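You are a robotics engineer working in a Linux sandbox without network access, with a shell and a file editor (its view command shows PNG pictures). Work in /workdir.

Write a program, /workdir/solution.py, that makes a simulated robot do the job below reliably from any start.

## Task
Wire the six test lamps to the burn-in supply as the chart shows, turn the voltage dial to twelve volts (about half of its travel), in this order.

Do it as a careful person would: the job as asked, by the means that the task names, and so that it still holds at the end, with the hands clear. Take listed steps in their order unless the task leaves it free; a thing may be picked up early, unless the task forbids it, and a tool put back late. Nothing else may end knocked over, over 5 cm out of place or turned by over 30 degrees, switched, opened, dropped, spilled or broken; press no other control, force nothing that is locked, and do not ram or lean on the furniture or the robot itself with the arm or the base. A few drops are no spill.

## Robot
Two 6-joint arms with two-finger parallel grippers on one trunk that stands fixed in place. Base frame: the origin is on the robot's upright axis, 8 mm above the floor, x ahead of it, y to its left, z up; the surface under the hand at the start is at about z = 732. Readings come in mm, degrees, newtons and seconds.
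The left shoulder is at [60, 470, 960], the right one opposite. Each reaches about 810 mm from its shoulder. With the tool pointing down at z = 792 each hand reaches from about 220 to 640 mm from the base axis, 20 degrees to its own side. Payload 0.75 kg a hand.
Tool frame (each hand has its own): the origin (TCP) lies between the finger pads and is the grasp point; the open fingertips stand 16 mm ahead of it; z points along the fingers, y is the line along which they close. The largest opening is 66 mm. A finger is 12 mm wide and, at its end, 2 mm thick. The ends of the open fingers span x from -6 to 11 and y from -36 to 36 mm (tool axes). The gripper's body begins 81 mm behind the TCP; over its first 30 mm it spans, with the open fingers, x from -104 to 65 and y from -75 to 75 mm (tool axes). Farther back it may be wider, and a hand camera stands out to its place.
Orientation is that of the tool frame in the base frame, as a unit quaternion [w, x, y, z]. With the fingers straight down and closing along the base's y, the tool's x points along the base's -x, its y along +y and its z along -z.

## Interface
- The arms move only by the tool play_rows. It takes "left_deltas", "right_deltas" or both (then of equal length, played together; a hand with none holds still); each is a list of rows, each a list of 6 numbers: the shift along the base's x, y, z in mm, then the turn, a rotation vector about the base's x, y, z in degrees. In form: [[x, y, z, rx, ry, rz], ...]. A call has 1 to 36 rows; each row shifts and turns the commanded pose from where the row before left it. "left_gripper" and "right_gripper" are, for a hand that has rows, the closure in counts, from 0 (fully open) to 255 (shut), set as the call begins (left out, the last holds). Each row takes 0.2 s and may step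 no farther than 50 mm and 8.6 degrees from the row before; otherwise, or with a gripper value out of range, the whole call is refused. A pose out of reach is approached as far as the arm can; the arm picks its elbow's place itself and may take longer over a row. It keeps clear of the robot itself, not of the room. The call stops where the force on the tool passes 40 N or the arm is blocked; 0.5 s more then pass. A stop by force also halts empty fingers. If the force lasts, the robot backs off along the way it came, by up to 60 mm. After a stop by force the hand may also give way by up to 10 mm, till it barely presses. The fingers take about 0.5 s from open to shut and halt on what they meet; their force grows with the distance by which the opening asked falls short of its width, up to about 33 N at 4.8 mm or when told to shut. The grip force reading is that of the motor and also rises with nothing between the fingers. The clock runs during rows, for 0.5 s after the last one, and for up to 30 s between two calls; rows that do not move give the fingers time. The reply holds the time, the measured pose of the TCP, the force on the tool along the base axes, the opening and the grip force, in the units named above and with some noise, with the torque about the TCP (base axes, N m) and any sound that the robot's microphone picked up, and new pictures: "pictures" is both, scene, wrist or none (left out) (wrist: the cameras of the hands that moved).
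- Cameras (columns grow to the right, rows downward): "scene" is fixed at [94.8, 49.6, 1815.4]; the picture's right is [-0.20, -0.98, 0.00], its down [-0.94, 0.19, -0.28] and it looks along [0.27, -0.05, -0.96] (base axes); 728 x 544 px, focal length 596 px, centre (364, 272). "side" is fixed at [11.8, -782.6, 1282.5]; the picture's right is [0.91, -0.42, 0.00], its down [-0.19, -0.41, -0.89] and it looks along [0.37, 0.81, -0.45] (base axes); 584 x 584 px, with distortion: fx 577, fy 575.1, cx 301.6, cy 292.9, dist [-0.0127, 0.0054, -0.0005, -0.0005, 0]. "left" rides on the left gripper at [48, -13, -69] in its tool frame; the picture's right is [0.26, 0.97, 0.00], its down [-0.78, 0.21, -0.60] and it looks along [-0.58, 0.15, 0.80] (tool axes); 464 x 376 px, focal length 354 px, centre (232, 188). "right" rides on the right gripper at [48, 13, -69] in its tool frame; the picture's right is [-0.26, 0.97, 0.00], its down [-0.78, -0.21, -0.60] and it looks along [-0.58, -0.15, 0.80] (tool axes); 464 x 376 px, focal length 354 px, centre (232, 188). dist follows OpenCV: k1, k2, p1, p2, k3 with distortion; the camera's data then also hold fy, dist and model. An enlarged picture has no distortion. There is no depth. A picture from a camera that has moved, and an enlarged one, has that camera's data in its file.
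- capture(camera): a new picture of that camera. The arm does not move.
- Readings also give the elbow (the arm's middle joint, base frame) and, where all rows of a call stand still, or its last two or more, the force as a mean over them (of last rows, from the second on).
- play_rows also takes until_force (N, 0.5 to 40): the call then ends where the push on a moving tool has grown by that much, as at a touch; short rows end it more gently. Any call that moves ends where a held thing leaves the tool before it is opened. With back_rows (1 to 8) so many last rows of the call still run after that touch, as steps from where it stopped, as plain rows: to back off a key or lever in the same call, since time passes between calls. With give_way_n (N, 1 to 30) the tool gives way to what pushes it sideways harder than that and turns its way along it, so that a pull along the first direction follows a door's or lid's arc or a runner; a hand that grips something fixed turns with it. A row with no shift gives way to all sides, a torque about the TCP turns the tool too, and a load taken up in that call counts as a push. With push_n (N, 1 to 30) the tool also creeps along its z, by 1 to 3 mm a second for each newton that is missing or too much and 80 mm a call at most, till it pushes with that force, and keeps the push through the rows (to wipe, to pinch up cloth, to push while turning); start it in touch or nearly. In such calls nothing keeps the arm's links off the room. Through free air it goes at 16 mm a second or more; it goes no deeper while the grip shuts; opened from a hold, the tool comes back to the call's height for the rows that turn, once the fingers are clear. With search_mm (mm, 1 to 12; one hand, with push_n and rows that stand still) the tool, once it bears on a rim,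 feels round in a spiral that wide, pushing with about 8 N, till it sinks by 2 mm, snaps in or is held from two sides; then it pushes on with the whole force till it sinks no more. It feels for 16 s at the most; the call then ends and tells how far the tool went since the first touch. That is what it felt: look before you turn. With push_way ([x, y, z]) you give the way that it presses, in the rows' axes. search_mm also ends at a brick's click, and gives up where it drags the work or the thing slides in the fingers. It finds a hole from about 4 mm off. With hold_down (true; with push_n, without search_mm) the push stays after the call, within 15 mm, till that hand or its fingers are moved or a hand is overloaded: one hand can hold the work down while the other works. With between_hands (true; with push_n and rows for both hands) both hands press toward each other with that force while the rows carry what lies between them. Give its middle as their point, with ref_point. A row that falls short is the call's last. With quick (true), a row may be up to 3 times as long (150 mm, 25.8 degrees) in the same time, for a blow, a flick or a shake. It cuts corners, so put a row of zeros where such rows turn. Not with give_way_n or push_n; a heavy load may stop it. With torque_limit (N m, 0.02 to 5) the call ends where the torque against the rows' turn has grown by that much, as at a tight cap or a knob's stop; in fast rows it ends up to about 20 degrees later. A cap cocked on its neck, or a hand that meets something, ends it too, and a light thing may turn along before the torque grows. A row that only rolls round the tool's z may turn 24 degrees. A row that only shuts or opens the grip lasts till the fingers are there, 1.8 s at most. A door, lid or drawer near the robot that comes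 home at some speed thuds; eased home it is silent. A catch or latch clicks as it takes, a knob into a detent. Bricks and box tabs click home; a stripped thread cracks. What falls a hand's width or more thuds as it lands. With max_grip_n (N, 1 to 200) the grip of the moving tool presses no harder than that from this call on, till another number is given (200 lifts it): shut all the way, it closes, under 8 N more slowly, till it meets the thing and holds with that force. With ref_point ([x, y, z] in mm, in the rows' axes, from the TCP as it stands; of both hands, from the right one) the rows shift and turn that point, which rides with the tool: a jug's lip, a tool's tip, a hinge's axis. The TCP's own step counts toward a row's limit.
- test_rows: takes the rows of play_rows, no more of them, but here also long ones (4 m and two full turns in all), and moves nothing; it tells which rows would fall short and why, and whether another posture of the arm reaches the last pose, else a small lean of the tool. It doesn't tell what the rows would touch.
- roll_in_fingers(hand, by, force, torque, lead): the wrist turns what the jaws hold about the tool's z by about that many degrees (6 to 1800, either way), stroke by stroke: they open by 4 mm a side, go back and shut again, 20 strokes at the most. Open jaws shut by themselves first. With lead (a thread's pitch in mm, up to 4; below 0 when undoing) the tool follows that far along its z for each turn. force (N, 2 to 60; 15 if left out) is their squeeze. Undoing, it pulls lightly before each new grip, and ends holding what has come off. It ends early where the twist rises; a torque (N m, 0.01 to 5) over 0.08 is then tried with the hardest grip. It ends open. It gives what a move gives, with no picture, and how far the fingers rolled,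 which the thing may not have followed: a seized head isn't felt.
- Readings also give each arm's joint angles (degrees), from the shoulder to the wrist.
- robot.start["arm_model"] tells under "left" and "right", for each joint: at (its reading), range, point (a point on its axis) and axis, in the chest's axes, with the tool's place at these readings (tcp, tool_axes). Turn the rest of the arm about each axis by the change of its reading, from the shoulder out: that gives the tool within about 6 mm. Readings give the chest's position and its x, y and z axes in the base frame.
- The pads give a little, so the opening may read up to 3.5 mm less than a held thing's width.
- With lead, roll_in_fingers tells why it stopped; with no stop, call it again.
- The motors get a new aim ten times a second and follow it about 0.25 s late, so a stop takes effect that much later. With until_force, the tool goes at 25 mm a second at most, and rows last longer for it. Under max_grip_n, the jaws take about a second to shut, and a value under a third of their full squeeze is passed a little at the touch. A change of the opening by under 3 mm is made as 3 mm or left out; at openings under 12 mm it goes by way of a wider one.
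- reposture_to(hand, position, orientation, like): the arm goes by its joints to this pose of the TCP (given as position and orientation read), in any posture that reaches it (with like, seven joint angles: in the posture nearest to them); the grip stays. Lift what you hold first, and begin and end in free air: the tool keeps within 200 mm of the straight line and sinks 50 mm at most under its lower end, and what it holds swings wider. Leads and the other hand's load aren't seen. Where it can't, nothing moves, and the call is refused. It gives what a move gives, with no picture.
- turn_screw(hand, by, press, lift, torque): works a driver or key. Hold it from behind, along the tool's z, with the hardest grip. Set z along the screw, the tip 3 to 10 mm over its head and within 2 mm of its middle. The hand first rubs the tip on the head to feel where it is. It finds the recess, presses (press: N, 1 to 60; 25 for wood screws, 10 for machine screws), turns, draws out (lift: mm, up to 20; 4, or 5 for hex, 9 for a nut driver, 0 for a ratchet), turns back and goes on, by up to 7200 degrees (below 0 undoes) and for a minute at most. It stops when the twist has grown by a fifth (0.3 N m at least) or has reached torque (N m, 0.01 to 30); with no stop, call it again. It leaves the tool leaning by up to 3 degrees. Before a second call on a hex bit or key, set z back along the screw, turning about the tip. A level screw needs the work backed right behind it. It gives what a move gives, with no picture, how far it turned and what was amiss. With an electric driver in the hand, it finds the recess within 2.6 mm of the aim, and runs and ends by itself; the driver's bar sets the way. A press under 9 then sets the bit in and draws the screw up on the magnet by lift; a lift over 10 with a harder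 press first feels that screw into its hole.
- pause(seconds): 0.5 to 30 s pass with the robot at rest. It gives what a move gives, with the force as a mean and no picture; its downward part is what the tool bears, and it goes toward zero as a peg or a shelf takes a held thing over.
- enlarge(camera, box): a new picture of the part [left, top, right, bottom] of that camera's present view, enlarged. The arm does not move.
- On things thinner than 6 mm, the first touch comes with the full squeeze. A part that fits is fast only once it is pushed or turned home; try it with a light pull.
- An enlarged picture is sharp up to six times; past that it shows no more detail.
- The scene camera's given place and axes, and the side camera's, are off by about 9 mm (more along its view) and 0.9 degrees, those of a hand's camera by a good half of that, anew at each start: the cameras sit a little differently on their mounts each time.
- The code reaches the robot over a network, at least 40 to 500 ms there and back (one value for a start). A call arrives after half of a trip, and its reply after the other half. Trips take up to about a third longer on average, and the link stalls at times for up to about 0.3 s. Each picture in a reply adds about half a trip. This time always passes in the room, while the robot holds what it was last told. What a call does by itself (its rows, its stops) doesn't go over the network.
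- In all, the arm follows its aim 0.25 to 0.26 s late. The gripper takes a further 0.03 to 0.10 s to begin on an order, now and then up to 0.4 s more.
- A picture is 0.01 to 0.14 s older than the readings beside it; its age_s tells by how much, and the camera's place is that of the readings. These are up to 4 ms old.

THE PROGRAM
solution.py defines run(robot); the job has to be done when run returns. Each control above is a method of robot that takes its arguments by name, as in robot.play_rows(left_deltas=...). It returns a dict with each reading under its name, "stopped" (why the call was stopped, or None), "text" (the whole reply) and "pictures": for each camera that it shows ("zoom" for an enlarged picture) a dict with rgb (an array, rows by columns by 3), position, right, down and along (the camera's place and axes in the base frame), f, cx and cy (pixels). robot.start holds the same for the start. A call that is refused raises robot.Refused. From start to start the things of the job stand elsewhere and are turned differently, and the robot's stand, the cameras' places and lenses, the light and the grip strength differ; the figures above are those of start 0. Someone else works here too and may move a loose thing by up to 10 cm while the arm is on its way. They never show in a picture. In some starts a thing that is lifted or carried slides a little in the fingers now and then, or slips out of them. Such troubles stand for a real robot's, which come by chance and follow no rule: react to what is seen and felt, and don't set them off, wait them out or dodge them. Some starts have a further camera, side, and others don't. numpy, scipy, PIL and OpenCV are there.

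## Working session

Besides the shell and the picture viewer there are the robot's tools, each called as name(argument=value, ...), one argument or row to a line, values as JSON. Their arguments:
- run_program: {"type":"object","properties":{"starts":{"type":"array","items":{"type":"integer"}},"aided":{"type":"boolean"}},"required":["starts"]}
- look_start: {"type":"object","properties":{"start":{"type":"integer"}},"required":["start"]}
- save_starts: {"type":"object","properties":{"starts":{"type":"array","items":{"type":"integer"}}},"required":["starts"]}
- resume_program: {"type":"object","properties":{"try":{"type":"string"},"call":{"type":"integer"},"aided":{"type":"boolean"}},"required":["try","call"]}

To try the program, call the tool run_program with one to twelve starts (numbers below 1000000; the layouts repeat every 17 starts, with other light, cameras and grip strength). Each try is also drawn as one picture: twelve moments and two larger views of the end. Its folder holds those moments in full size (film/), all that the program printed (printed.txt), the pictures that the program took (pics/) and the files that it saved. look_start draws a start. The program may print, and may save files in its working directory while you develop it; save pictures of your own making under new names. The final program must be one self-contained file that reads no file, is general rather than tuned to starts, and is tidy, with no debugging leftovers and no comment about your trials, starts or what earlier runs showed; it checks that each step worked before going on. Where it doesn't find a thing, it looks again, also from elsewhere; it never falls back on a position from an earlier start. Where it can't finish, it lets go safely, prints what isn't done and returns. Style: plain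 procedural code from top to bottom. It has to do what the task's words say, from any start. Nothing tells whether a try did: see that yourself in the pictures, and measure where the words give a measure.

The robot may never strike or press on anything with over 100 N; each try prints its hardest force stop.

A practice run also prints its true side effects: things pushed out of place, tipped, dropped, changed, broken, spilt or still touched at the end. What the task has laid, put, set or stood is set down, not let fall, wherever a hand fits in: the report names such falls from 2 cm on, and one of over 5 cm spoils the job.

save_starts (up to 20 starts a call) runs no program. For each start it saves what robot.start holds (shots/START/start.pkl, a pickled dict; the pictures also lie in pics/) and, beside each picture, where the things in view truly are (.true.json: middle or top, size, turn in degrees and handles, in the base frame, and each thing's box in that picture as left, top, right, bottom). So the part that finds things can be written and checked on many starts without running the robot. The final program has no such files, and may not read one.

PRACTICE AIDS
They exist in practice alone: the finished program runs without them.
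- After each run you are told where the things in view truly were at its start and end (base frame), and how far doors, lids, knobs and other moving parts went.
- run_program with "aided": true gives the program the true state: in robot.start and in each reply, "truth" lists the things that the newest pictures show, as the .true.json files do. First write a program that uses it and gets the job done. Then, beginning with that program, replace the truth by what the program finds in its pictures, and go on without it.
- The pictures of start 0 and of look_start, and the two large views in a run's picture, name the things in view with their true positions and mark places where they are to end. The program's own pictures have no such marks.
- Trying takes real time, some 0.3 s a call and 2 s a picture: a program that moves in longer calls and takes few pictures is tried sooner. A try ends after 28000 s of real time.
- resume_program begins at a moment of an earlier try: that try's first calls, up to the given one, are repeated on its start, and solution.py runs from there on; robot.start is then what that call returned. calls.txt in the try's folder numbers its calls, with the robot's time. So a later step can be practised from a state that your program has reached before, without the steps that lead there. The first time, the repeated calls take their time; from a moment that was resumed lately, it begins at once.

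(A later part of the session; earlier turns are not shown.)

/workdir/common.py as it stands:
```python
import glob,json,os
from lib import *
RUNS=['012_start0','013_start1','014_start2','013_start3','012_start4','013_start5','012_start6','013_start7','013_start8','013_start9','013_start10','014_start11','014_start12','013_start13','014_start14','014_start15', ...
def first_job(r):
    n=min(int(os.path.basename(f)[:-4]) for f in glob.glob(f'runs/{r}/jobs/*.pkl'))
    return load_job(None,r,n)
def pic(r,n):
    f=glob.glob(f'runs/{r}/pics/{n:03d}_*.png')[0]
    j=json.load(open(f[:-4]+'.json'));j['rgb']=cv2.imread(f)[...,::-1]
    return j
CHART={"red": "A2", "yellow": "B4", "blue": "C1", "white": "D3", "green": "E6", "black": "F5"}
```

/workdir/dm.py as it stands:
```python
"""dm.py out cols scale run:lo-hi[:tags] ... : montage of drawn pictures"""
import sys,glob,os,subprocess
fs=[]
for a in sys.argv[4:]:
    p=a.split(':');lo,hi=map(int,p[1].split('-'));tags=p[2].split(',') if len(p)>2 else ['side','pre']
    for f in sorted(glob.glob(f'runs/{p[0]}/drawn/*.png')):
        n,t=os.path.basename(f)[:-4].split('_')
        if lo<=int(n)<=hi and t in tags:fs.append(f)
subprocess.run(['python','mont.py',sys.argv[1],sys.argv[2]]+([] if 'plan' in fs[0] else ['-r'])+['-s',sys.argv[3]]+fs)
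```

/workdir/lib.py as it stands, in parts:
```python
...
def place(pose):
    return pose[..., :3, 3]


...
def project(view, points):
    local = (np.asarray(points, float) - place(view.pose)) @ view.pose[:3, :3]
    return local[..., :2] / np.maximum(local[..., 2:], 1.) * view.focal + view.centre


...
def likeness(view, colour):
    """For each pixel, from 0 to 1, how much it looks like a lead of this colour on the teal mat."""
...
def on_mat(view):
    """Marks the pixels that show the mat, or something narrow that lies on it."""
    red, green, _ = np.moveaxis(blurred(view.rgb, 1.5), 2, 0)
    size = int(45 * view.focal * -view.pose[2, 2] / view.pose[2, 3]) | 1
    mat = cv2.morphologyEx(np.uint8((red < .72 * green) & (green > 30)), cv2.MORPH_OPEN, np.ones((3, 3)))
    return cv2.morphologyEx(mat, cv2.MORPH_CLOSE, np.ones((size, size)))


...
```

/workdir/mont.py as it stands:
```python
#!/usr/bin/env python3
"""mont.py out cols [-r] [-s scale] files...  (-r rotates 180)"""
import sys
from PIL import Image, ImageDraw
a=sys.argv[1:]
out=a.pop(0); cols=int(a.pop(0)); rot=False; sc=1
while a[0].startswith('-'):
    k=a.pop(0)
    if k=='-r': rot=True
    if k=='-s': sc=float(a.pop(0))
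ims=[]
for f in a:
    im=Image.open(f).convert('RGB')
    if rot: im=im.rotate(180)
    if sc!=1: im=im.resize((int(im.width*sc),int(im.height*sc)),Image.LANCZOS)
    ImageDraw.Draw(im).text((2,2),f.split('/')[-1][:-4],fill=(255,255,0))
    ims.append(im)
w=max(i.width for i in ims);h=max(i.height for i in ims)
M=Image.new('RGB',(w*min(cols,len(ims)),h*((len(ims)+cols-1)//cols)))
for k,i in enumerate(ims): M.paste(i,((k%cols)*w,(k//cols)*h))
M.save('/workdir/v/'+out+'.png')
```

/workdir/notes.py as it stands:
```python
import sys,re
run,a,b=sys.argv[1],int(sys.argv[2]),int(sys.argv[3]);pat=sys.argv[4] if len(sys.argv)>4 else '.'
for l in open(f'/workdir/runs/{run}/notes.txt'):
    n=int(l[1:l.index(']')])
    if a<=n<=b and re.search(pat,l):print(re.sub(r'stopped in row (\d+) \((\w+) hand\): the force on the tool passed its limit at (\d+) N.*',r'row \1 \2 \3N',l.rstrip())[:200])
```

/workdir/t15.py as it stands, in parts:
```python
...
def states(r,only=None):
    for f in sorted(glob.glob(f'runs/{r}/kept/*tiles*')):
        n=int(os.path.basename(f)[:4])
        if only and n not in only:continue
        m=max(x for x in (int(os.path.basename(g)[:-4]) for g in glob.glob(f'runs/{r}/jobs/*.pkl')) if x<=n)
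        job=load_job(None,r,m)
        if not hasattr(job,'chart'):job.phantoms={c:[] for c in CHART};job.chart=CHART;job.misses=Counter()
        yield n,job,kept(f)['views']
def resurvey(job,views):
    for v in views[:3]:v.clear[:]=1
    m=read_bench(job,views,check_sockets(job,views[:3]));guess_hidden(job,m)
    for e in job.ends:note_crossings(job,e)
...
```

run_program(
  starts=[91,92,93,94,95,96,97,98,100,101,116,133],
)

```text
start 91: the program ran to its end; ended at 1668 s after 768 calls; force stops 0; side effects: none; picture: runs/027_start91/film.png
truly, at the start (base frame, mm): red lead middle [353.0, 161.0, 748.0]; red plug middle [383.0, 411.0, 752.0], turned -113.0 degrees; red plug middle [322.0, -89.0, 752.0], turned -58.0 degrees; yellow lead middle [228.0, -70.0, 748.0]; yellow plug middle [244.0, 181.0, 752.0], turned -67.0 degrees; yellow plug middle [212.0, -322.0, 752.0], turned -60.0 degrees; blue lead middle [399.0, 23.0, 748.0]; blue plug middle [415.0, 275.0, 752.0], turned -77.0 degrees; blue plug middle [384.0, -228.0, 752.0], turned -79.0 degrees; white lead middle [251.0, -7.0, 748.0]; white plug middle [277.0, 244.0, 752.0], turned -93.0 degrees; white plug middle [225.0, -257.0, 752.0], turned -58.0 degrees; green lead middle [361.0, 66.0, 748.0]; green plug middle [383.0, 317.0, 752.0], turned -128.0 degrees; green plug middle [338.0, -185.0, 752.0], turned -49.0 degrees; black lead middle [289.0, -58.0, 748.0]
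truly, at the end (base frame, mm): red lead middle [337.0, 268.0, 763.0]; red plug middle [451.0, 420.0, 790.0], turned 77.0 degrees; red plug middle [422.0, 94.0, 790.0], turned 164.0 degrees; yellow lead middle [328.0, 165.0, 766.0]; yellow plug middle [442.0, 324.0, 791.0], turned 85.0 degrees; yellow plug middle [415.0, 10.0, 790.0], turned 159.0 degrees; blue lead middle [301.0, 190.0, 766.0]; blue plug middle [435.0, 230.0, 791.0], turned -127.0 degrees; blue plug middle [425.0, 135.0, 790.0], turned -156.0 degrees; white lead middle [329.0, -91.0, 774.0]; white plug middle [419.0, 51.0, 790.0], turned -4.0 degrees; white plug middle [399.0, -169.0, 791.0], turned -176.0 degrees; green lead middle [274.0, -169.0, 765.0]; green plug middle [408.0, -74.0, 790.0], turned 10.0 degrees; green plug middle [391.0, -263.0, 791.0], turned 148.0 degrees; black lead middle [296.0, -188.0, 767.0]
612345CBAEFD 3 click
The six lamps are wired as the chart shows, and the dial stands at twelve volts.

start 92: the program ran to its end; ended at 1318 s after 647 calls; force stops 0; side effects: none; picture: runs/027_start92/film.png
truly, at the start (base frame, mm): red lead middle [318.0, 35.0, 752.0]; red plug middle [314.0, 287.0, 756.0], turned -103.0 degrees; red plug middle [322.0, -217.0, 756.0], turned 138.0 degrees; yellow lead middle [228.0, -125.0, 752.0]; yellow plug middle [230.0, 126.0, 756.0], turned -64.0 degrees; yellow plug middle [226.0, -377.0, 756.0], turned -57.0 degrees; blue lead middle [365.0, -34.0, 752.0]; blue plug middle [375.0, 217.0, 756.0], turned -21.0 degrees; blue plug middle [354.0, -285.0, 756.0], turned -79.0 degrees; white lead middle [274.0, -152.0, 752.0]; white plug middle [265.0, 100.0, 756.0], turned -81.0 degrees; white plug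 middle [283.0, -404.0, 756.0], turned -48.0 degrees; green lead middle [348.0, 58.0, 752.0]; green plug middle [353.0, 309.0, 756.0], turned 56.0 degrees; green plug middle [322.0, -191.0, 767.0], turned 91.0 degrees; black lead middle [297.0, -48.0, 752.0]
truly, at the end (base frame, mm): red lead middle [310.0, 214.0, 768.0]; red plug middle [406.0, 381.0, 795.0], turned 99.0 degrees; red plug middle [417.0, 54.0, 794.0], turned 174.0 degrees; yellow lead middle [310.0, 122.0, 769.0]; yellow plug middle [409.0, 286.0, 794.0], turned 92.0 degrees; yellow plug middle [420.0, -30.0, 794.0], turned 93.0 degrees; blue lead middle [285.0, 137.0, 770.0]; blue plug middle [412.0, 191.0, 794.0], turned 96.0 degrees; blue plug middle [415.0, 96.0, 794.0], turned -161.0 degrees; white lead middle [300.0, -104.0, 770.0]; white plug middle [418.0, 12.0, 794.0], turned 89.0 degrees; white plug middle [427.0, -209.0, 794.0], turned 123.0 degrees; green lead middle [302.0, -221.0, 770.0]; green plug middle [423.0, -114.0, 794.0], turned 6.0 degrees; green plug middle [430.0, -304.0, 795.0], turned 89.0 degrees; black lead middle [326.0, -241.0, 769.0]
126543CDEFBA 0 click
The six lamps are wired as the chart shows, and the dial stands at twelve volts.

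start 93: the program ran to its end; ended at 1770 s after 827 calls; force stops 0; side effects: none; picture: runs/027_start93/film.png
truly, at the start (base frame, mm): red lead middle [351.0, 123.0, 750.0]; red plug middle [324.0, 371.0, 751.0], turned -123.0 degrees; red plug middle [375.0, -126.0, 764.0], turned 2.0 degrees; yellow lead middle [234.0, 23.0, 748.0]; yellow plug middle [229.0, 275.0, 751.0], turned -62.0 degrees; yellow plug middle [240.0, -229.0, 751.0], turned -55.0 degrees; blue lead middle [418.0, 50.0, 748.0]; blue plug middle [420.0, 302.0, 751.0], turned -74.0 degrees; blue plug middle [415.0, -202.0, 751.0], turned -76.0 degrees; white lead middle [271.0, 50.0, 748.0]; white plug middle [258.0, 301.0, 751.0], turned -81.0 degrees; white plug middle [283.0, -202.0, 751.0], turned -48.0 degrees; green lead middle [370.0, 135.0, 748.0]; green plug middle [373.0, 387.0, 751.0], turned -90.0 degrees; green plug middle [367.0, -117.0, 751.0], turned 10.0 degrees; black lead middle [351.0, -18.0, 750.0]
truly, at the end (base frame, mm): red lead middle [329.0, 300.0, 771.0]; red plug middle [428.0, 471.0, 790.0], turned -88.0 degrees; red plug middle [435.0, 144.0, 790.0], turned -89.0 degrees; yellow lead middle [328.0, 214.0, 766.0]; yellow plug middle [430.0, 376.0, 790.0], turned 95.0 degrees; yellow plug middle [437.0, 60.0, 790.0], turned 158.0 degrees; blue lead middle [315.0, 266.0, 763.0]; blue plug middle [433.0, 281.0, 790.0], turned -7.0 degrees; blue plug middle [435.0, 186.0, 790.0], turned 157.0 degrees; white lead middle [316.0, -14.0, 765.0]; white plug middle [435.0, 102.0, 790.0], turned -22.0 degrees; white plug middle [441.0, -119.0, 790.0], turned -68.0 degrees; green lead middle [320.0, -138.0, 764.0]; green plug middle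 [439.0, -24.0, 790.0], turned 86.0 degrees; green plug middle [442.0, -214.0, 790.0], turned -143.0 degrees; black lead middle [348.0, -156.0, 765.0]
165243DEFCBA 0 click
The six lamps are wired as the chart shows, and the dial stands at twelve volts.

start 94: the program ran to its end; ended at 1194 s after 626 calls; force stops 0; side effects: none; picture: runs/027_start94/film.png
truly, at the start (base frame, mm): red lead middle [324.0, 14.0, 733.0]; red plug middle [323.0, 265.0, 737.0], turned -104.0 degrees; red plug middle [326.0, -238.0, 737.0], turned -47.0 degrees; yellow lead middle [241.0, -51.0, 733.0]; yellow plug middle [256.0, 200.0, 737.0], turned -67.0 degrees; yellow plug middle [226.0, -302.0, 737.0], turned -60.0 degrees; blue lead middle [421.0, 10.0, 733.0]; blue plug middle [428.0, 262.0, 737.0], turned -75.0 degrees; blue plug middle [414.0, -242.0, 737.0], turned -77.0 degrees; white lead middle [277.0, -155.0, 733.0]; white plug middle [306.0, 95.0, 737.0], turned -104.0 degrees; white plug middle [257.0, -406.0, 737.0], turned 67.0 degrees; green lead middle [375.0, 49.0, 733.0]; green plug middle [368.0, 301.0, 737.0], turned -83.0 degrees; green plug middle [381.0, -203.0, 737.0], turned -50.0 degrees; black lead middle [296.0, -76.0, 733.0]
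truly, at the end (base frame, mm): red lead middle [337.0, 190.0, 749.0]; red plug middle [443.0, 352.0, 775.0], turned 88.0 degrees; red plug middle [434.0, 26.0, 775.0], turned 131.0 degrees; yellow lead middle [331.0, 99.0, 755.0]; yellow plug middle [441.0, 258.0, 775.0], turned -5.0 degrees; yellow plug middle [433.0, -58.0, 775.0], turned 89.0 degrees; blue lead middle [319.0, 153.0, 749.0]; blue plug middle [438.0, 163.0, 775.0], turned -25.0 degrees; blue plug middle [435.0, 68.0, 775.0], turned -171.0 degrees; white lead middle [316.0, -145.0, 750.0]; white plug middle [433.0, -16.0, 775.0], turned 83.0 degrees; white plug middle [428.0, -237.0, 775.0], turned -32.0 degrees; green lead middle [314.0, -268.0, 750.0]; green plug middle [431.0, -142.0, 775.0], turned -1.0 degrees; green plug middle [424.0, -332.0, 775.0], turned 87.0 degrees; black lead middle [323.0, -259.0, 752.0]
651234CBADEF 0 click
The six lamps are wired as the chart shows, and the dial stands at twelve volts.

start 95: the program ran to its end; ended at 1541 s after 700 calls; force stops 0; side effects: none; picture: runs/027_start95/film.png
truly, at the start (base frame, mm): red lead middle [436.0, 204.0, 740.0]; red plug middle [480.0, 451.0, 744.0], turned -101.0 degrees; red plug middle [393.0, -43.0, 744.0], turned -77.0 degrees; yellow lead middle [317.0, -48.0, 741.0]; yellow plug middle [288.0, 202.0, 744.0], turned 6.0 degrees; yellow plug middle [350.0, -296.0, 744.0], turned -100.0 degrees; blue lead middle [447.0, 60.0, 740.0]; blue plug middle [472.0, 311.0, 744.0], turned -175.0 degrees; blue plug middle [423.0, -190.0, 744.0], turned -82.0 degrees; white lead middle [337.0, 163.0, 741.0]; white plug middle [352.0, 414.0, 744.0], turned 84.0 degrees; white plug middle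 [339.0, -88.0, 744.0], turned -81.0 degrees; green lead middle [448.0, 170.0, 741.0]; green plug middle [434.0, 414.0, 744.0], turned -19.0 degrees; green plug middle [411.0, -60.0, 744.0], turned -133.0 degrees; black lead middle [331.0, 45.0, 740.0]
truly, at the end (base frame, mm): red lead middle [393.0, 325.0, 757.0]; red plug middle [498.0, 490.0, 782.0], turned -123.0 degrees; red plug middle [491.0, 163.0, 782.0], turned -149.0 degrees; yellow lead middle [389.0, 240.0, 756.0]; yellow plug middle [496.0, 395.0, 782.0], turned -8.0 degrees; yellow plug middle [489.0, 79.0, 782.0], turned 84.0 degrees; blue lead middle [363.0, 250.0, 758.0]; blue plug middle [494.0, 300.0, 782.0], turned -9.0 degrees; blue plug middle [491.0, 205.0, 782.0], turned 158.0 degrees; white lead middle [386.0, -24.0, 757.0]; white plug middle [490.0, 121.0, 782.0], turned -22.0 degrees; white plug middle [486.0, -100.0, 782.0], turned -89.0 degrees; green lead middle [364.0, -74.0, 758.0]; green plug middle [487.0, -5.0, 782.0], turned 86.0 degrees; green plug middle [484.0, -195.0, 782.0], turned -103.0 degrees; black lead middle [382.0, -126.0, 758.0]
123654CBAEDF 0 click
The six lamps are wired as the chart shows, and the dial stands at twelve volts.

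start 96: the program ran to its end; ended at 1293 s after 683 calls; force stops 2, the hardest at 40 N; side effects: none; picture: runs/027_start96/film.png
truly, at the start (base frame, mm): red lead middle [339.0, 63.0, 750.0]; red plug middle [357.0, 314.0, 753.0], turned 91.0 degrees; red plug middle [354.0, -185.0, 753.0], turned -75.0 degrees; yellow lead middle [305.0, -116.0, 749.0]; yellow plug middle [292.0, 136.0, 753.0], turned -56.0 degrees; yellow plug middle [322.0, -367.0, 753.0], turned 0.0 degrees; blue lead middle [451.0, -39.0, 749.0]; blue plug middle [474.0, 211.0, 753.0], turned -79.0 degrees; blue plug middle [427.0, -290.0, 753.0], turned -81.0 degrees; white lead middle [284.0, -52.0, 750.0]; white plug middle [330.0, 192.0, 753.0], turned 85.0 degrees; white plug middle [261.0, -297.0, 753.0], turned -92.0 degrees; green lead middle [413.0, 13.0, 749.0]; green plug middle [440.0, 264.0, 753.0], turned -90.0 degrees; green plug middle [385.0, -237.0, 753.0], turned -57.0 degrees; black lead middle [344.0, -9.0, 749.0]
truly, at the end (base frame, mm): red lead middle [386.0, 231.0, 765.0]; red plug middle [501.0, 387.0, 791.0], turned 4.0 degrees; red plug middle [473.0, 62.0, 791.0], turned -93.0 degrees; yellow lead middle [373.0, 142.0, 771.0]; yellow plug middle [492.0, 293.0, 792.0], turned -160.0 degrees; yellow plug middle [465.0, -22.0, 791.0], turned 90.0 degrees; blue lead middle [365.0, 194.0, 766.0]; blue plug middle [485.0, 198.0, 791.0], turned -49.0 degrees; blue plug middle [477.0, 103.0, 791.0], turned 157.0 degrees; white lead middle [343.0, -99.0, 765.0]; white plug middle [469.0, 20.0, 791.0], turned 82.0 degrees; white plug middle [449.0, -200.0, 791.0], turned -92.0 degrees; green lead middle [333.0, -227.0, 766.0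]; green plug middle [457.0, -106.0, 791.0], turned 95.0 degrees; green plug middle [441.0, -295.0, 791.0], turned -138.0 degrees; black lead middle [343.0, -215.0, 769.0]
123654CBADEF 0 click
The six lamps are wired as the chart shows, and the dial stands at twelve volts.

start 97: the program ran to its end; ended at 1448 s after 701 calls; force stops 0; side effects: none; picture: runs/027_start97/film.png
truly, at the start (base frame, mm): red lead middle [424.0, 152.0, 753.0]; red plug middle [364.0, 395.0, 756.0], turned -166.0 degrees; red plug middle [495.0, -87.0, 758.0], turned 19.0 degrees; yellow lead middle [311.0, -5.0, 753.0]; yellow plug middle [301.0, 247.0, 756.0], turned -61.0 degrees; yellow plug middle [321.0, -256.0, 756.0], turned -54.0 degrees; blue lead middle [472.0, -59.0, 753.0]; blue plug middle [445.0, 188.0, 756.0], turned 154.0 degrees; blue plug middle [472.0, -308.0, 756.0], turned -109.0 degrees; white lead middle [398.0, -79.0, 754.0]; white plug middle [393.0, 159.0, 756.0], turned -128.0 degrees; white plug middle [380.0, -323.0, 756.0], turned -117.0 degrees; green lead middle [476.0, 10.0, 754.0]; green plug middle [475.0, 261.0, 756.0], turned 38.0 degrees; green plug middle [481.0, -240.0, 756.0], turned -88.0 degrees; black lead middle [380.0, 40.0, 753.0]
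truly, at the end (base frame, mm): red lead middle [387.0, 245.0, 770.0]; red plug middle [476.0, 417.0, 796.0], turned -169.0 degrees; red plug middle [498.0, 90.0, 795.0], turned 153.0 degrees; yellow lead middle [387.0, 153.0, 774.0]; yellow plug middle [482.0, 321.0, 795.0], turned -173.0 degrees; yellow plug middle [504.0, 7.0, 795.0], turned 94.0 degrees; blue lead middle [370.0, 205.0, 770.0]; blue plug middle [488.0, 227.0, 795.0], turned 16.0 degrees; blue plug middle [494.0, 132.0, 795.0], turned -155.0 degrees; white lead middle [386.0, -72.0, 771.0]; white plug middle [501.0, 48.0, 795.0], turned 92.0 degrees; white plug middle [515.0, -172.0, 795.0], turned -81.0 degrees; green lead middle [392.0, -188.0, 769.0]; green plug middle [509.0, -77.0, 795.0], turned 88.0 degrees; green plug middle [521.0, -267.0, 795.0], turned -148.0 degrees; black lead middle [416.0, -207.0, 769.0]
126543CDEBFA 0 click
The six lamps are wired as the chart shows, and the dial stands at twelve volts.

start 98: the program ran to its end; ended at 1338 s after 667 calls; force stops 2, the hardest at 40 N; side effects: none; picture: runs/027_start98/film.png
truly, at the start (base frame, mm): red lead middle [449.0, 172.0, 741.0]; red plug middle [426.0, 422.0, 745.0], turned -163.0 degrees; red plug middle [461.0, -78.0, 745.0], turned -104.0 degrees; yellow lead middle [354.0, 31.0, 741.0]; yellow plug middle [347.0, 283.0, 745.0], turned -62.0 degrees; yellow plug middle [360.0, -220.0, 745.0], turned -55.0 degrees; blue lead middle [534.0, 48.0, 741.0]; blue plug middle [518.0, 300.0, 745.0], turned 60.0 degrees; blue plug middle [551.0, -203.0, 745.0], turned 106.0 degrees; white lead middle [423.0, -120.0, 741.0]; white plug middle [403.0, 131.0, 745.0], turned -80.0 degrees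; white plug middle [443.0, -371.0, 745.0], turned -46.0 degrees; green lead middle [494.0, -31.0, 741.0]; green plug middle [493.0, 221.0, 745.0], turned -88.0 degrees; green plug middle [496.0, -282.0, 745.0], turned -39.0 degrees; black lead middle [459.0, 48.0, 743.0]
truly, at the end (base frame, mm): red lead middle [431.0, 271.0, 758.0]; red plug middle [521.0, 442.0, 784.0], turned -121.0 degrees; red plug middle [544.0, 116.0, 783.0], turned 94.0 degrees; yellow lead middle [434.0, 179.0, 758.0]; yellow plug middle [528.0, 347.0, 784.0], turned 114.0 degrees; yellow plug middle [548.0, 32.0, 783.0], turned 99.0 degrees; blue lead middle [409.0, 191.0, 759.0]; blue plug middle [534.0, 252.0, 784.0], turned -133.0 degrees; blue plug middle [540.0, 157.0, 783.0], turned -176.0 degrees; white lead middle [431.0, -46.0, 758.0]; white plug middle [546.0, 73.0, 783.0], turned 93.0 degrees; white plug middle [560.0, -147.0, 784.0], turned -79.0 degrees; green lead middle [441.0, -173.0, 756.0]; green plug middle [554.0, -52.0, 783.0], turned 81.0 degrees; green plug middle [567.0, -241.0, 783.0], turned -174.0 degrees; black lead middle [461.0, -182.0, 757.0]
126543CDEFBA 0 click
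The six lamps are wired as the chart shows, and the dial stands at twelve volts.

start 100: the program ran to its end; ended at 1250 s after 652 calls; force stops 0; side effects: none; picture: runs/027_start100/film.png
truly, at the start (base frame, mm): red lead middle [343.0, 60.0, 746.0]; red plug middle [343.0, 312.0, 749.0], turned -85.0 degrees; red plug middle [338.0, -191.0, 749.0], turned -66.0 degrees; yellow lead middle [258.0, -86.0, 745.0]; yellow plug middle [276.0, 165.0, 749.0], turned -67.0 degrees; blue lead middle [427.0, -18.0, 745.0]; blue plug middle [444.0, 233.0, 749.0], turned -77.0 degrees; blue plug middle [410.0, -269.0, 749.0], turned -78.0 degrees; white lead middle [294.0, -175.0, 745.0]; white plug middle [308.0, 76.0, 749.0], turned -90.0 degrees; white plug middle [279.0, -426.0, 749.0], turned -55.0 degrees; green lead middle [407.0, 70.0, 745.0]; green plug middle [437.0, 319.0, 749.0], turned 84.0 degrees; green plug middle [375.0, -180.0, 749.0], turned -19.0 degrees; black lead middle [332.0, -97.0, 745.0]; black plug middle [413.0, 139.0, 749.0], turned 53.0 degrees
truly, at the end (base frame, mm): red lead middle [365.0, 186.0, 762.0]; red plug middle [479.0, 343.0, 787.0], turned -148.0 degrees; red plug middle [454.0, 18.0, 787.0], turned 87.0 degrees; yellow lead middle [354.0, 98.0, 762.0]; yellow plug middle [471.0, 249.0, 787.0], turned -127.0 degrees; yellow plug middle [447.0, -66.0, 787.0], turned -161.0 degrees; blue lead middle [336.0, 129.0, 764.0]; blue plug middle [464.0, 154.0, 787.0], turned -64.0 degrees; blue plug middle [457.0, 59.0, 787.0], turned 124.0 degrees; white lead middle [337.0, -167.0, 766.0]; white plug middle [450.0, -25.0, 787.0], turned 83.0 degrees; white plug middle [432.0, -245.0, 787.0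], turned -164.0 degrees; green lead middle [311.0, -254.0, 762.0]; green plug middle [441.0, -150.0, 787.0], turned -17.0 degrees; green plug middle [426.0, -340.0, 787.0], turned 91.0 degrees; black lead middle [331.0, -257.0, 761.0]
126543CBADEF 0 click
The six lamps are wired as the chart shows, and the dial stands at twelve volts.

start 101: the program ran to its end; ended at 1108 s after 615 calls; force stops 0; side effects: none; picture: runs/027_start101/film.png
truly, at the start (base frame, mm): red lead middle [412.0, 69.0, 752.0]; red plug middle [405.0, 313.0, 755.0], turned -132.0 degrees; red plug middle [419.0, -174.0, 755.0], turned -101.0 degrees; yellow lead middle [371.0, -91.0, 751.0]; yellow plug middle [315.0, 152.0, 755.0], turned 81.0 degrees; yellow plug middle [411.0, -338.0, 755.0], turned -65.0 degrees; blue lead middle [473.0, 59.0, 751.0]; blue plug middle [464.0, 311.0, 755.0], turned -71.0 degrees; blue plug middle [482.0, -193.0, 755.0], turned -73.0 degrees; white lead middle [335.0, -9.0, 752.0]; white plug middle [330.0, 242.0, 755.0], turned 12.0 degrees; white plug middle [345.0, -259.0, 755.0], turned -106.0 degrees; green lead middle [441.0, 69.0, 751.0]; green plug middle [432.0, 320.0, 755.0], turned -82.0 degrees; green plug middle [449.0, -183.0, 755.0], turned -47.0 degrees; black lead middle [416.0, -24.0, 751.0]
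truly, at the end (base frame, mm): red lead middle [394.0, 252.0, 767.0]; red plug middle [491.0, 420.0, 793.0], turned 5.0 degrees; red plug middle [501.0, 93.0, 793.0], turned 92.0 degrees; yellow lead middle [393.0, 160.0, 768.0]; yellow plug middle [492.0, 324.0, 793.0], turned -41.0 degrees; yellow plug middle [504.0, 9.0, 793.0], turned 94.0 degrees; blue lead middle [370.0, 174.0, 770.0]; blue plug middle [496.0, 230.0, 793.0], turned -91.0 degrees; blue plug middle [500.0, 135.0, 793.0], turned 177.0 degrees; white lead middle [383.0, -65.0, 769.0]; white plug middle [501.0, 51.0, 793.0], turned 92.0 degrees; white plug middle [509.0, -170.0, 794.0], turned -28.0 degrees; green lead middle [384.0, -181.0, 768.0]; green plug middle [505.0, -75.0, 793.0], turned 79.0 degrees; green plug middle [511.0, -265.0, 793.0], turned -120.0 degrees; black lead middle [408.0, -202.0, 767.0]
126543CDBEAF 0 click
The six lamps are wired as the chart shows, and the dial stands at twelve volts.

start 116: the program ran to its end; ended at 1415 s after 698 calls; force stops 0; side effects: none; picture: runs/027_start116/film.png
truly, at the start (base frame, mm): red lead middle [359.0, 158.0, 736.0]; red plug middle [341.0, 409.0, 739.0], turned -101.0 degrees; red plug middle [377.0, -94.0, 739.0], turned -44.0 degrees; yellow lead middle [318.0, -23.0, 737.0]; yellow plug middle [275.0, 223.0, 739.0], turned 18.0 degrees; yellow plug middle [346.0, -272.0, 739.0], turned -126.0 degrees; blue lead middle [416.0, 42.0, 736.0]; blue plug middle [428.0, 288.0, 739.0], turned -113.0 degrees; blue plug middle [402.0, -206.0, 739.0], turned -63.0 degrees; white lead middle [299.0, 9.0, 736.0]; white plug middle [304.0, 253.0, 739.0], turned -118.0 degrees; white plug middle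 [291.0, -239.0, 739.0], turned -50.0 degrees; green lead middle [416.0, 110.0, 737.0]; green plug middle [380.0, 359.0, 739.0], turned -175.0 degrees; green plug middle [462.0, -137.0, 739.0], turned 49.0 degrees; black lead middle [330.0, 92.0, 736.0]
truly, at the end (base frame, mm): red lead middle [342.0, 334.0, 751.0]; red plug middle [433.0, 503.0, 777.0], turned -81.0 degrees; red plug middle [455.0, 177.0, 778.0], turned 114.0 degrees; yellow lead middle [346.0, 243.0, 752.0]; yellow plug middle [440.0, 409.0, 778.0], turned 87.0 degrees; yellow plug middle [460.0, 93.0, 778.0], turned -131.0 degrees; blue lead middle [321.0, 253.0, 753.0]; blue plug middle [446.0, 314.0, 777.0], turned 2.0 degrees; blue plug middle [452.0, 219.0, 778.0], turned 178.0 degrees; white lead middle [342.0, 16.0, 754.0]; white plug middle [458.0, 135.0, 778.0], turned -57.0 degrees; white plug middle [471.0, -85.0, 778.0], turned -163.0 degrees; green lead middle [348.0, -100.0, 753.0]; green plug middle [466.0, 9.0, 778.0], turned 93.0 degrees; green plug middle [478.0, -180.0, 778.0], turned -130.0 degrees; black lead middle [372.0, -120.0, 752.0]
165423DEFCBA 0 click
The six lamps are wired as the chart shows, and the dial stands at twelve volts.

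start 133: the program ran to its end; ended at 1174 s after 665 calls; force stops 2, the hardest at 40 N; side effects: none; picture: runs/027_start133/film.png
truly, at the start (base frame, mm): red lead middle [359.0, 158.0, 735.0]; red plug middle [341.0, 409.0, 738.0], turned -101.0 degrees; red plug middle [377.0, -94.0, 738.0], turned -44.0 degrees; yellow lead middle [318.0, -23.0, 736.0]; yellow plug middle [275.0, 223.0, 738.0], turned 18.0 degrees; yellow plug middle [346.0, -272.0, 738.0], turned -126.0 degrees; blue lead middle [416.0, 42.0, 735.0]; blue plug middle [428.0, 288.0, 738.0], turned -113.0 degrees; blue plug middle [402.0, -206.0, 738.0], turned -63.0 degrees; white lead middle [299.0, 9.0, 735.0]; white plug middle [304.0, 253.0, 738.0], turned -118.0 degrees; white plug middle [291.0, -239.0, 738.0], turned -50.0 degrees; green lead middle [416.0, 110.0, 736.0]; green plug middle [380.0, 359.0, 738.0], turned -175.0 degrees; green plug middle [462.0, -137.0, 738.0], turned 49.0 degrees; black lead middle [330.0, 92.0, 735.0]
truly, at the end (base frame, mm): red lead middle [342.0, 333.0, 750.0]; red plug middle [434.0, 503.0, 776.0], turned -80.0 degrees; red plug middle [455.0, 177.0, 777.0], turned 154.0 degrees; yellow lead middle [345.0, 243.0, 751.0]; yellow plug middle [439.0, 408.0, 777.0], turned 93.0 degrees; yellow plug middle [460.0, 94.0, 777.0], turned 158.0 degrees; blue lead middle [321.0, 252.0, 752.0]; blue plug middle [446.0, 314.0, 777.0], turned -6.0 degrees; blue plug middle [452.0, 219.0, 777.0], turned -171.0 degrees; white lead middle [343.0, 15.0, 753.0]; white plug middle [458.0, 135.0, 777.0], turned -39.0 degrees; white plug middle [472.0, -85.0, 778.0], turned -29.0 degrees; green lead middle [347.0, -99.0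, 751.0]; green plug middle [466.0, 9.0, 777.0], turned 90.0 degrees; green plug middle [477.0, -180.0, 777.0], turned -102.0 degrees; black lead middle [373.0, -121.0, 752.0]
165423DEFCBA 0 click
The six lamps are wired as the chart shows, and the dial stands at twelve volts.
```

```bash
cd /workdir && cp -r src src_027; python sm.py 027 | cut -c1-230 | head -70; grep -E "leant|thud" runs/027*/texts.txt | cut -c1-160 | head; python t23.py 027 | cut -c1-200
```

```text
== 027_start91
[362] blaFr* (-114,-556,-90) t35 r-7 s69(-2,-0,1) re14r* b74,57(z4 p4) at(-1,0,1) w12.0
[604] whiDr (-141,-304,-25) t10 r-35 s83(2,1,0) b83,82(z7 p0) at(0,-0,1) w0.0 FAILED pick
[620] blaFr*C (-189,-165,-150) t25 r0 at(1,0,2) w2.0
== 027_start92
== 027_start93
[79] yelBl> (-218,198,90) t10 r14 s84(-2,2,6) re12l* b85,92(z7 p7) at(-0,1,0) w11.8
[101] blaFr> (-118,-344,-86) t20 r0 s63(-1,-4,3) re0r* b61,73(z5 p-2) at(1,0,-0) w11.8
[242] redAl> (-111,549,88) t30 r0 s82(2,4,0) b87,91(z5 p-1) at(-0,0,0) w11.8 traced black 5 218 [-245. 63. 6.5 94.8]
[282] survey  missing 1 13
== 027_start94
[144] yelBl> (-197,233,87) t20 r14 s83(-0,2,4) re9l* b80,96(z5 p-7) at(1,-1,0) w11.8
== 027_start95
== 027_start96
[238] whi3r (-103,-21,87) t20 r0 s79(0,2,0) b76,96(z7 p1) at(1,0,1) w11.9 |c8 r24 e67 m97(2,-1,p-1)~ X S29
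[352] yel4l (-157,17,-86) t45 r0 s86(0,-3,2) b86,89(z6 p6) at(-1,-0,-1) w11.9 |c3 r-8 e68 m71(13,3,p-24) |c6 r-16 e65 m82(-2,-1,p11) X |c4 r-8 e64 m90(-11,-0,p19)~~ X X S40
== 027_start97
== 027_start98
[319] bla5r (-58,-46,81) t45 r-14 s67(-1,2,1) b68,71(z6 p-3) X X at(0,-2,3) w12.0 |c8 r8 e61 m97(2,0,p-2)~ S23
== 027_start100
== 027_start101
== 027_start116
[270] bla5l (-113,-46,78) t20 r-7 s66(-1,2,0) b64,77(z4 p-0) at(-0,-0,-0) w11.9 |c2 r-8 e70 m83(-1,1,p-1)~~~~~ X |c3 r-8 e69 m86(0,-1,p1)~ S19
== 027_start133
[206] gre6r (-30,-81,54) t30 r-7 s85(0,0,0) b85,91(z7 p0) at(-0,-0,0) w12.2 |c5 r16 e70 m94(1,1,p-0)~ X |c5 r16 e70 m93(-0,0,p1)~ S29
[420] whiDr (-181,-403,-91) t20 r0 s74(-0,-1,0) b74,95(z6 p1) at(-1,0,-0) w12.0 |c0 r0 e73 m84(-0,-1,p-0)~~ X X S40
91 L6 gre red bla yel blu whi bla(yel1.4gre4.0whi2.0):E434@418
92 L7 bla whi yel red(gre1.0) blu(bla1.0) bla gre(red1.0)
93 L8 whi blu yel bla(red1.0):A107@98 gre:245@122 red(gre1.0bla1.0):F316@146 gre(bla1.0) yel:554@193 blu red(blu1.0bla1.0):B132@239 bla(red1.0yel1.0blu1.0):A148@263 whi blu yel
94 L9 gre red blu whi bla yel
95 L10 yel whi bla(whi1.0) red(gre1.0) blu gre
96 L11 gre red blu whi yel(bla1.0) bla
97 L12 whi red yel gre blu gre bla(whi2.0)
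98 L13 whi yel blu red(bla1.0) blu gre(bla0.5) bla
100 L15 red gre yel whi blu bla(red1.0yel1.0) yel(blu1.0whi0.3):139@166 blu
101 L16 whi red bla blu gre(red1.0) yel(whi2.0)
116 L14 red gre yel bla whi blu(gre1.0)
133 L14 red gre yel bla whi blu(gre1.0)
027 free 65 >25 2 >80 0
027 burdened 21 >25 6 >80 5
```

```bash
cd /workdir && python notes.py 027_start91 30 700 'ranks|PLAN|FAILED|replan' | cut -c1-170; python dm.py a 3 0.5 027_start91:170-470:plan 027_start91:600-640:plan
```

```text
[36] ranks redA*A:15/0 yellowB*B:34/0 greenE*E:13/0 blueC*C:42/0 blackF*F:25/0
[36] PLAN green E right [ -75. -221.5 6.5 -91.2] tilt 20.00 [-3.7 0. -3.6] roll 7 [ -75. -570. 6.5 -92. ] draw rev
[63] ranks redA*A:8/0 yellowB*B:35/0 blueC*C:32/0 blackF*F:33/0
[63] PLAN red A left [-82.4 377.9 6.5 90.4] tilt 20.00 [-3.7 0. -3.6] roll -7 [-105. 550. 6.5 92. ] draw
[89] ranks yellowB*B:35/0 blueC*C:34/0 blackF*F:23/0
[89] PLAN black F right [-140.2 -350.9 6.5 -93.2] tilt 20.00 [-18.7 0. -3.6] roll -7 [-115. -550. 6.5 -90. ] draw
[116] ranks yellowB*B:17/0 blueC*C:34/0
[116] PLAN yellow B left [-200.9 135.3 6.5 92. ] tilt 10.00 [-4.2 0. -4.4] roll 14 [-155. 520. 6.5 94. ] draw
[142] ranks blueC*C:34/0 whiteD*D:58/0
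[142] PLAN blue C left [-38.6 243.9 6.5 92.1] tilt 20.00 [-3.7 0. -3.6] roll -21 [-65. 570. 6.5 92. ] draw rev
[168] ranks whiteD*D:58/0
[168] PLAN white D right [-178.2 -298.1 6.5 -91.2] tilt 10.00 [-4.2 0. -4.4] roll -14 [-105. -500. 6.5 -92. ] draw
[195] ranks green6:8/414
[195] PLAN green 6 right [-62.6 -64.4 6.5 85.2] tilt 15.00 [-3.9 0. -4. ] roll -14 None
[233] ranks blue1:10/441
[233] PLAN blue 1 left [-41.7 66.9 6.5 -88.6] tilt 15.00 [-3.9 0. -4. ] roll 14 None
[273] ranks red2:4/450
[273] PLAN red 2 left [-80.5 45.9 6.5 -87.6] tilt 20.00 [-3.7 0. -3.6] roll 7 None
[312] ranks white3:2/441
[312] PLAN white 3 left [-125.2 1.4 6.5 83.7] tilt 20.00 [-3.7 0. -3.6] roll 0 None
[362] ranks black5*F:154/250
[362] PLAN black F right [-114.3 -556. 6.5 -90.3] tilt 35.00 [-3.3 0. -2.4] roll -7 [-125. 120. 6.5 60. ]
[364] replan 13.77 right tilt 30.00 [-3.4 0. -2.8] roll -7 [-125. 120. 6.5 60. ]
[385] ranks yellow4:12/400
[385] PLAN yellow 4 left [-151.6 19.8 6.5 -92.7] tilt 25.00 [-0.4 0. -1.4] roll 0 None
[421] ranks blackF*F:38/333
[421] PLAN black F right [-82.2 -27.4 6.5 105.8] tilt 10.00 [-4.2 0. -4.4] roll -7 [ -55. -550. 6.5 -84. ] draw
[448] ranks black5:6/400
[448] PLAN black 5 right [-123.1 -37.7 6.5 98.5] tilt 25.00 [ 0.5 0. -3.1] roll 0 None
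[450] replan 7.78 right tilt 25.00 [ 0.5 0. -3.1] roll 0 None
[489] ranks blueC:1/819
[489] PLAN blue C left [-64. 530.6 6.5 78.2] tilt 20.00 [-3.7 0. -3.6] roll 0 None
[528] ranks redA:5/800 yellowB:3/800
[528] PLAN yellow B left [-156.3 242.5 6.5 79.6] tilt 20.00 [-3.7 0. -3.6] roll 0 None
[563] ranks blackF*F:207/721 redA:5/800
[563] PLAN red A left [-105.1 497.8 6.5 83. ] tilt 20.00 [-3.7 0. -3.6] roll 0 None
[604] ranks whiteD:20/840
[604] PLAN white D right [-140.6 -304.4 6.5 -24.6] tilt 10.00 [-4.2 0. -4.4] roll -35 None
[612] FAILED pick
[620] ranks blackF*F:213/687
[620] PLAN black F right [-189. -165.4 4. -149.7] tilt 25.00 [-3.5 0. -3.1] roll 0 [-105. 40. 6.5 30. ] cable
[641] ranks greenE:2/840
[641] PLAN green E right [ -79.4 -541.2 6.5 -84.4] tilt 20.00 [-3.7 0. -3.6] roll 0 None
[678] ranks blackF:9/864
[678] PLAN black F right [ -63.3 -476.1 6.5 -67.9] tilt 20.00 [-3.7 0. -3.6] roll 7 None
[680] replan 5.41 right tilt 20.00 [-3.7 0. -3.6] roll 0 None
```

View /workdir/v/a.png

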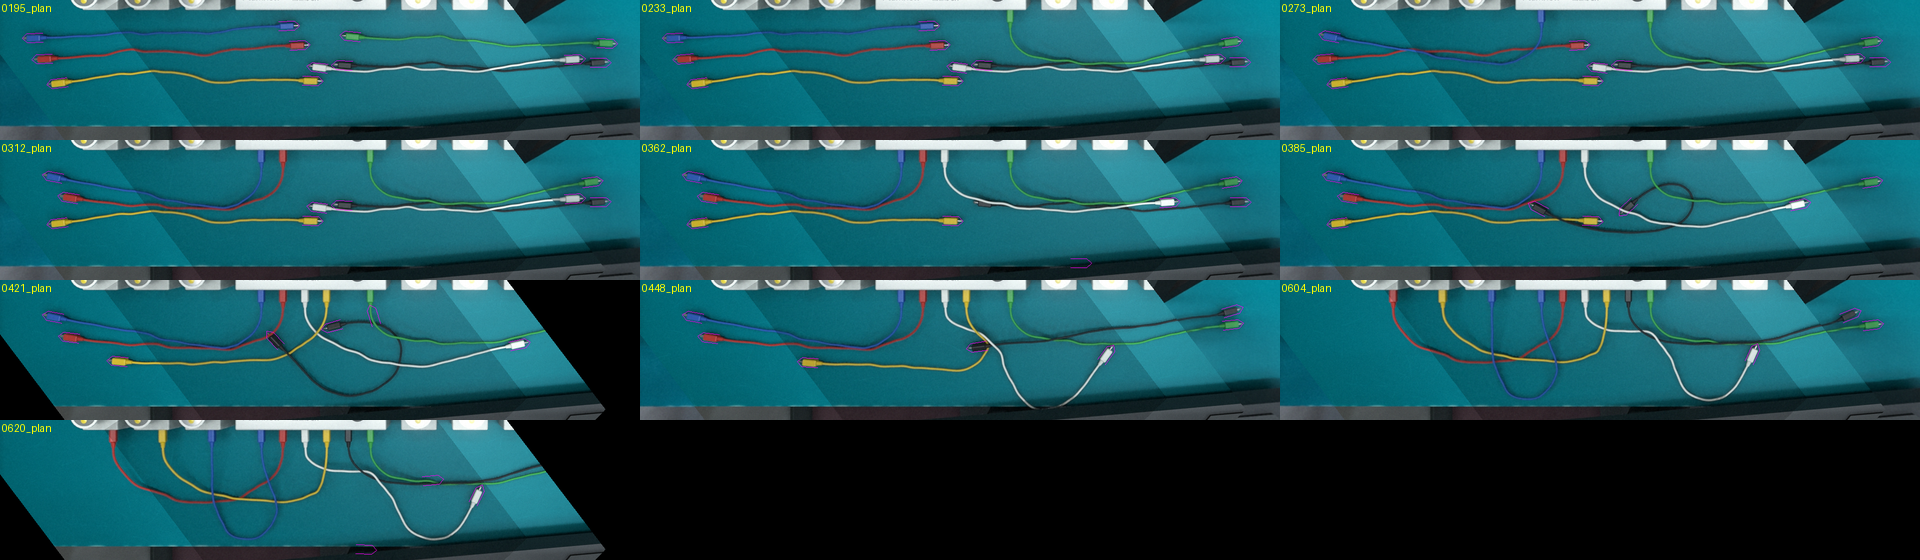

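```bash
cd /workdir && grep -h weak runs/02[457]*/notes.txt | awk '{print $3,$4,$5,$6}' | sed 's/\[ */ /' | awk '{printf "%s %s x=%.0f\n",$1,$2,$3}' | sort | uniq -c | sort -k4 | awk '{printf "%s ", $2" "$3" "$4"("$1");"}' | cut -c1-2500; echo; cat > t33.py <<'EOF'
from t15 import *
ims=[]
for n,job,views in states('027_start91',[362,620]):
    resurvey(job,views)
    for e in job.ends:
        if e.colour=='black':
            print(n,e.socket,e.match,pp(e.plug)[:4])
            if e.plug[0,3]<-230:
                v=views[2] if e.plug[1,3]<-205 else views[0]
                u=project(v,place(e.plug)).astype(int)
                lk=likeness(v,'black');om=on_mat(v)
                for im in (v.rgb,np.dstack([lk*255,om*120,om*0]).astype(np.uint8)):
                    ims.append(cv2.resize(cv2.getRectSubPix(im,(140,140),(float(u[0]),float(u[1]))),None,fx=2.5,fy=2.5))
cv2.imwrite('v/a.png',np.hstack(ims)[...,::-1])
EOF
python t33.py; python dm.py b 3 0.5 027_start93:95-380:plan; python notes.py 027_start93 30 400 'ranks|FAILED' | cut -c1-170
```

```text
black 0.61 x=-100(1); black 0.62 x=-100(1); black 0.60 x=-100(4); green 0.61 x=-110(1); green 0.61 x=-115(1); black 0.60 x=-116(1); black 0.62 x=-116(2); black 0.61 x=-116(6); red 0.61 x=-120(1); red 0.62 x=-120(1); red 0.61 x=-121(1); red 0.63 x=-121(2); red 0.65 x=-121(4); black 0.72 x=-127(1); black 0.59 x=-130(2); black 0.61 x=-130(4); white 0.70 x=-131(2); yellow 0.66 x=-154(1); yellow 0.67 x=-154(2); white 0.68 x=-157(6); white 0.69 x=-157(6); white 0.60 x=-188(6); black 0.68 x=-236(1); black 0.59 x=-239(1); black 0.60 x=-248(1); black 0.60 x=-250(1); black 0.62 x=-251(1); green 0.66 x=-53(1); blue 0.69 x=-56(1); blue 0.70 x=-56(1); blue 0.65 x=-56(2); black 0.70 x=-58(2); black 0.72 x=-58(2); black 0.71 x=-58(3); green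 0.58 x=-64(1); black 0.62 x=-68(1); black 0.64 x=-68(1); black 0.65 x=-68(3); green 0.66 x=-87(2); green 0.66 x=-88(1); green 0.67 x=-88(1); red 0.71 x=-97(8); 

weak black 0.68 [-235.6 -237.3 6.5 -90.2]
362 F 0.8493990075020563 [-114.3 -556.     6.5  -90.3]
362 5 0.6818758750503713 [-235.6 -237.3    6.5  -90.2]
weak green 0.61 [-110.5 -221. 6.5 -85.1]
weak black 0.60 [-248.5 -87.4 6.5 -93.3]
620 F 0.7320194118901303 [-248.5  -87.4    6.5  -93.3]
[33] ranks yellowB*B:47/0 blueC*C:44/0 whiteD*D:4/0
[56] ranks yellowB*B:51/0 blueC*C:44/0 redA*A:23/20 blackF*F:14/20
[79] ranks yellowB*B:52/0 redA*A:23/20 blackF*F:14/20
[101] ranks redA*A:22/20 blackF*F:14/20
[125] ranks greenE*E:11/0
[149] ranks redA*A:3/40
[172] ranks greenE*E:6/50
[196] ranks yellowB*B:12/100 blueC*C:24/100
[219] ranks blueC*C:26/100
[242] ranks redA*A:25/140
[282] ranks blackF*F:18/-60
[305] ranks whiteD*D:31/100
[328] ranks blueC*C:18/200
[351] ranks yellowB*B:25/200
[374] ranks blue1:0/413
```

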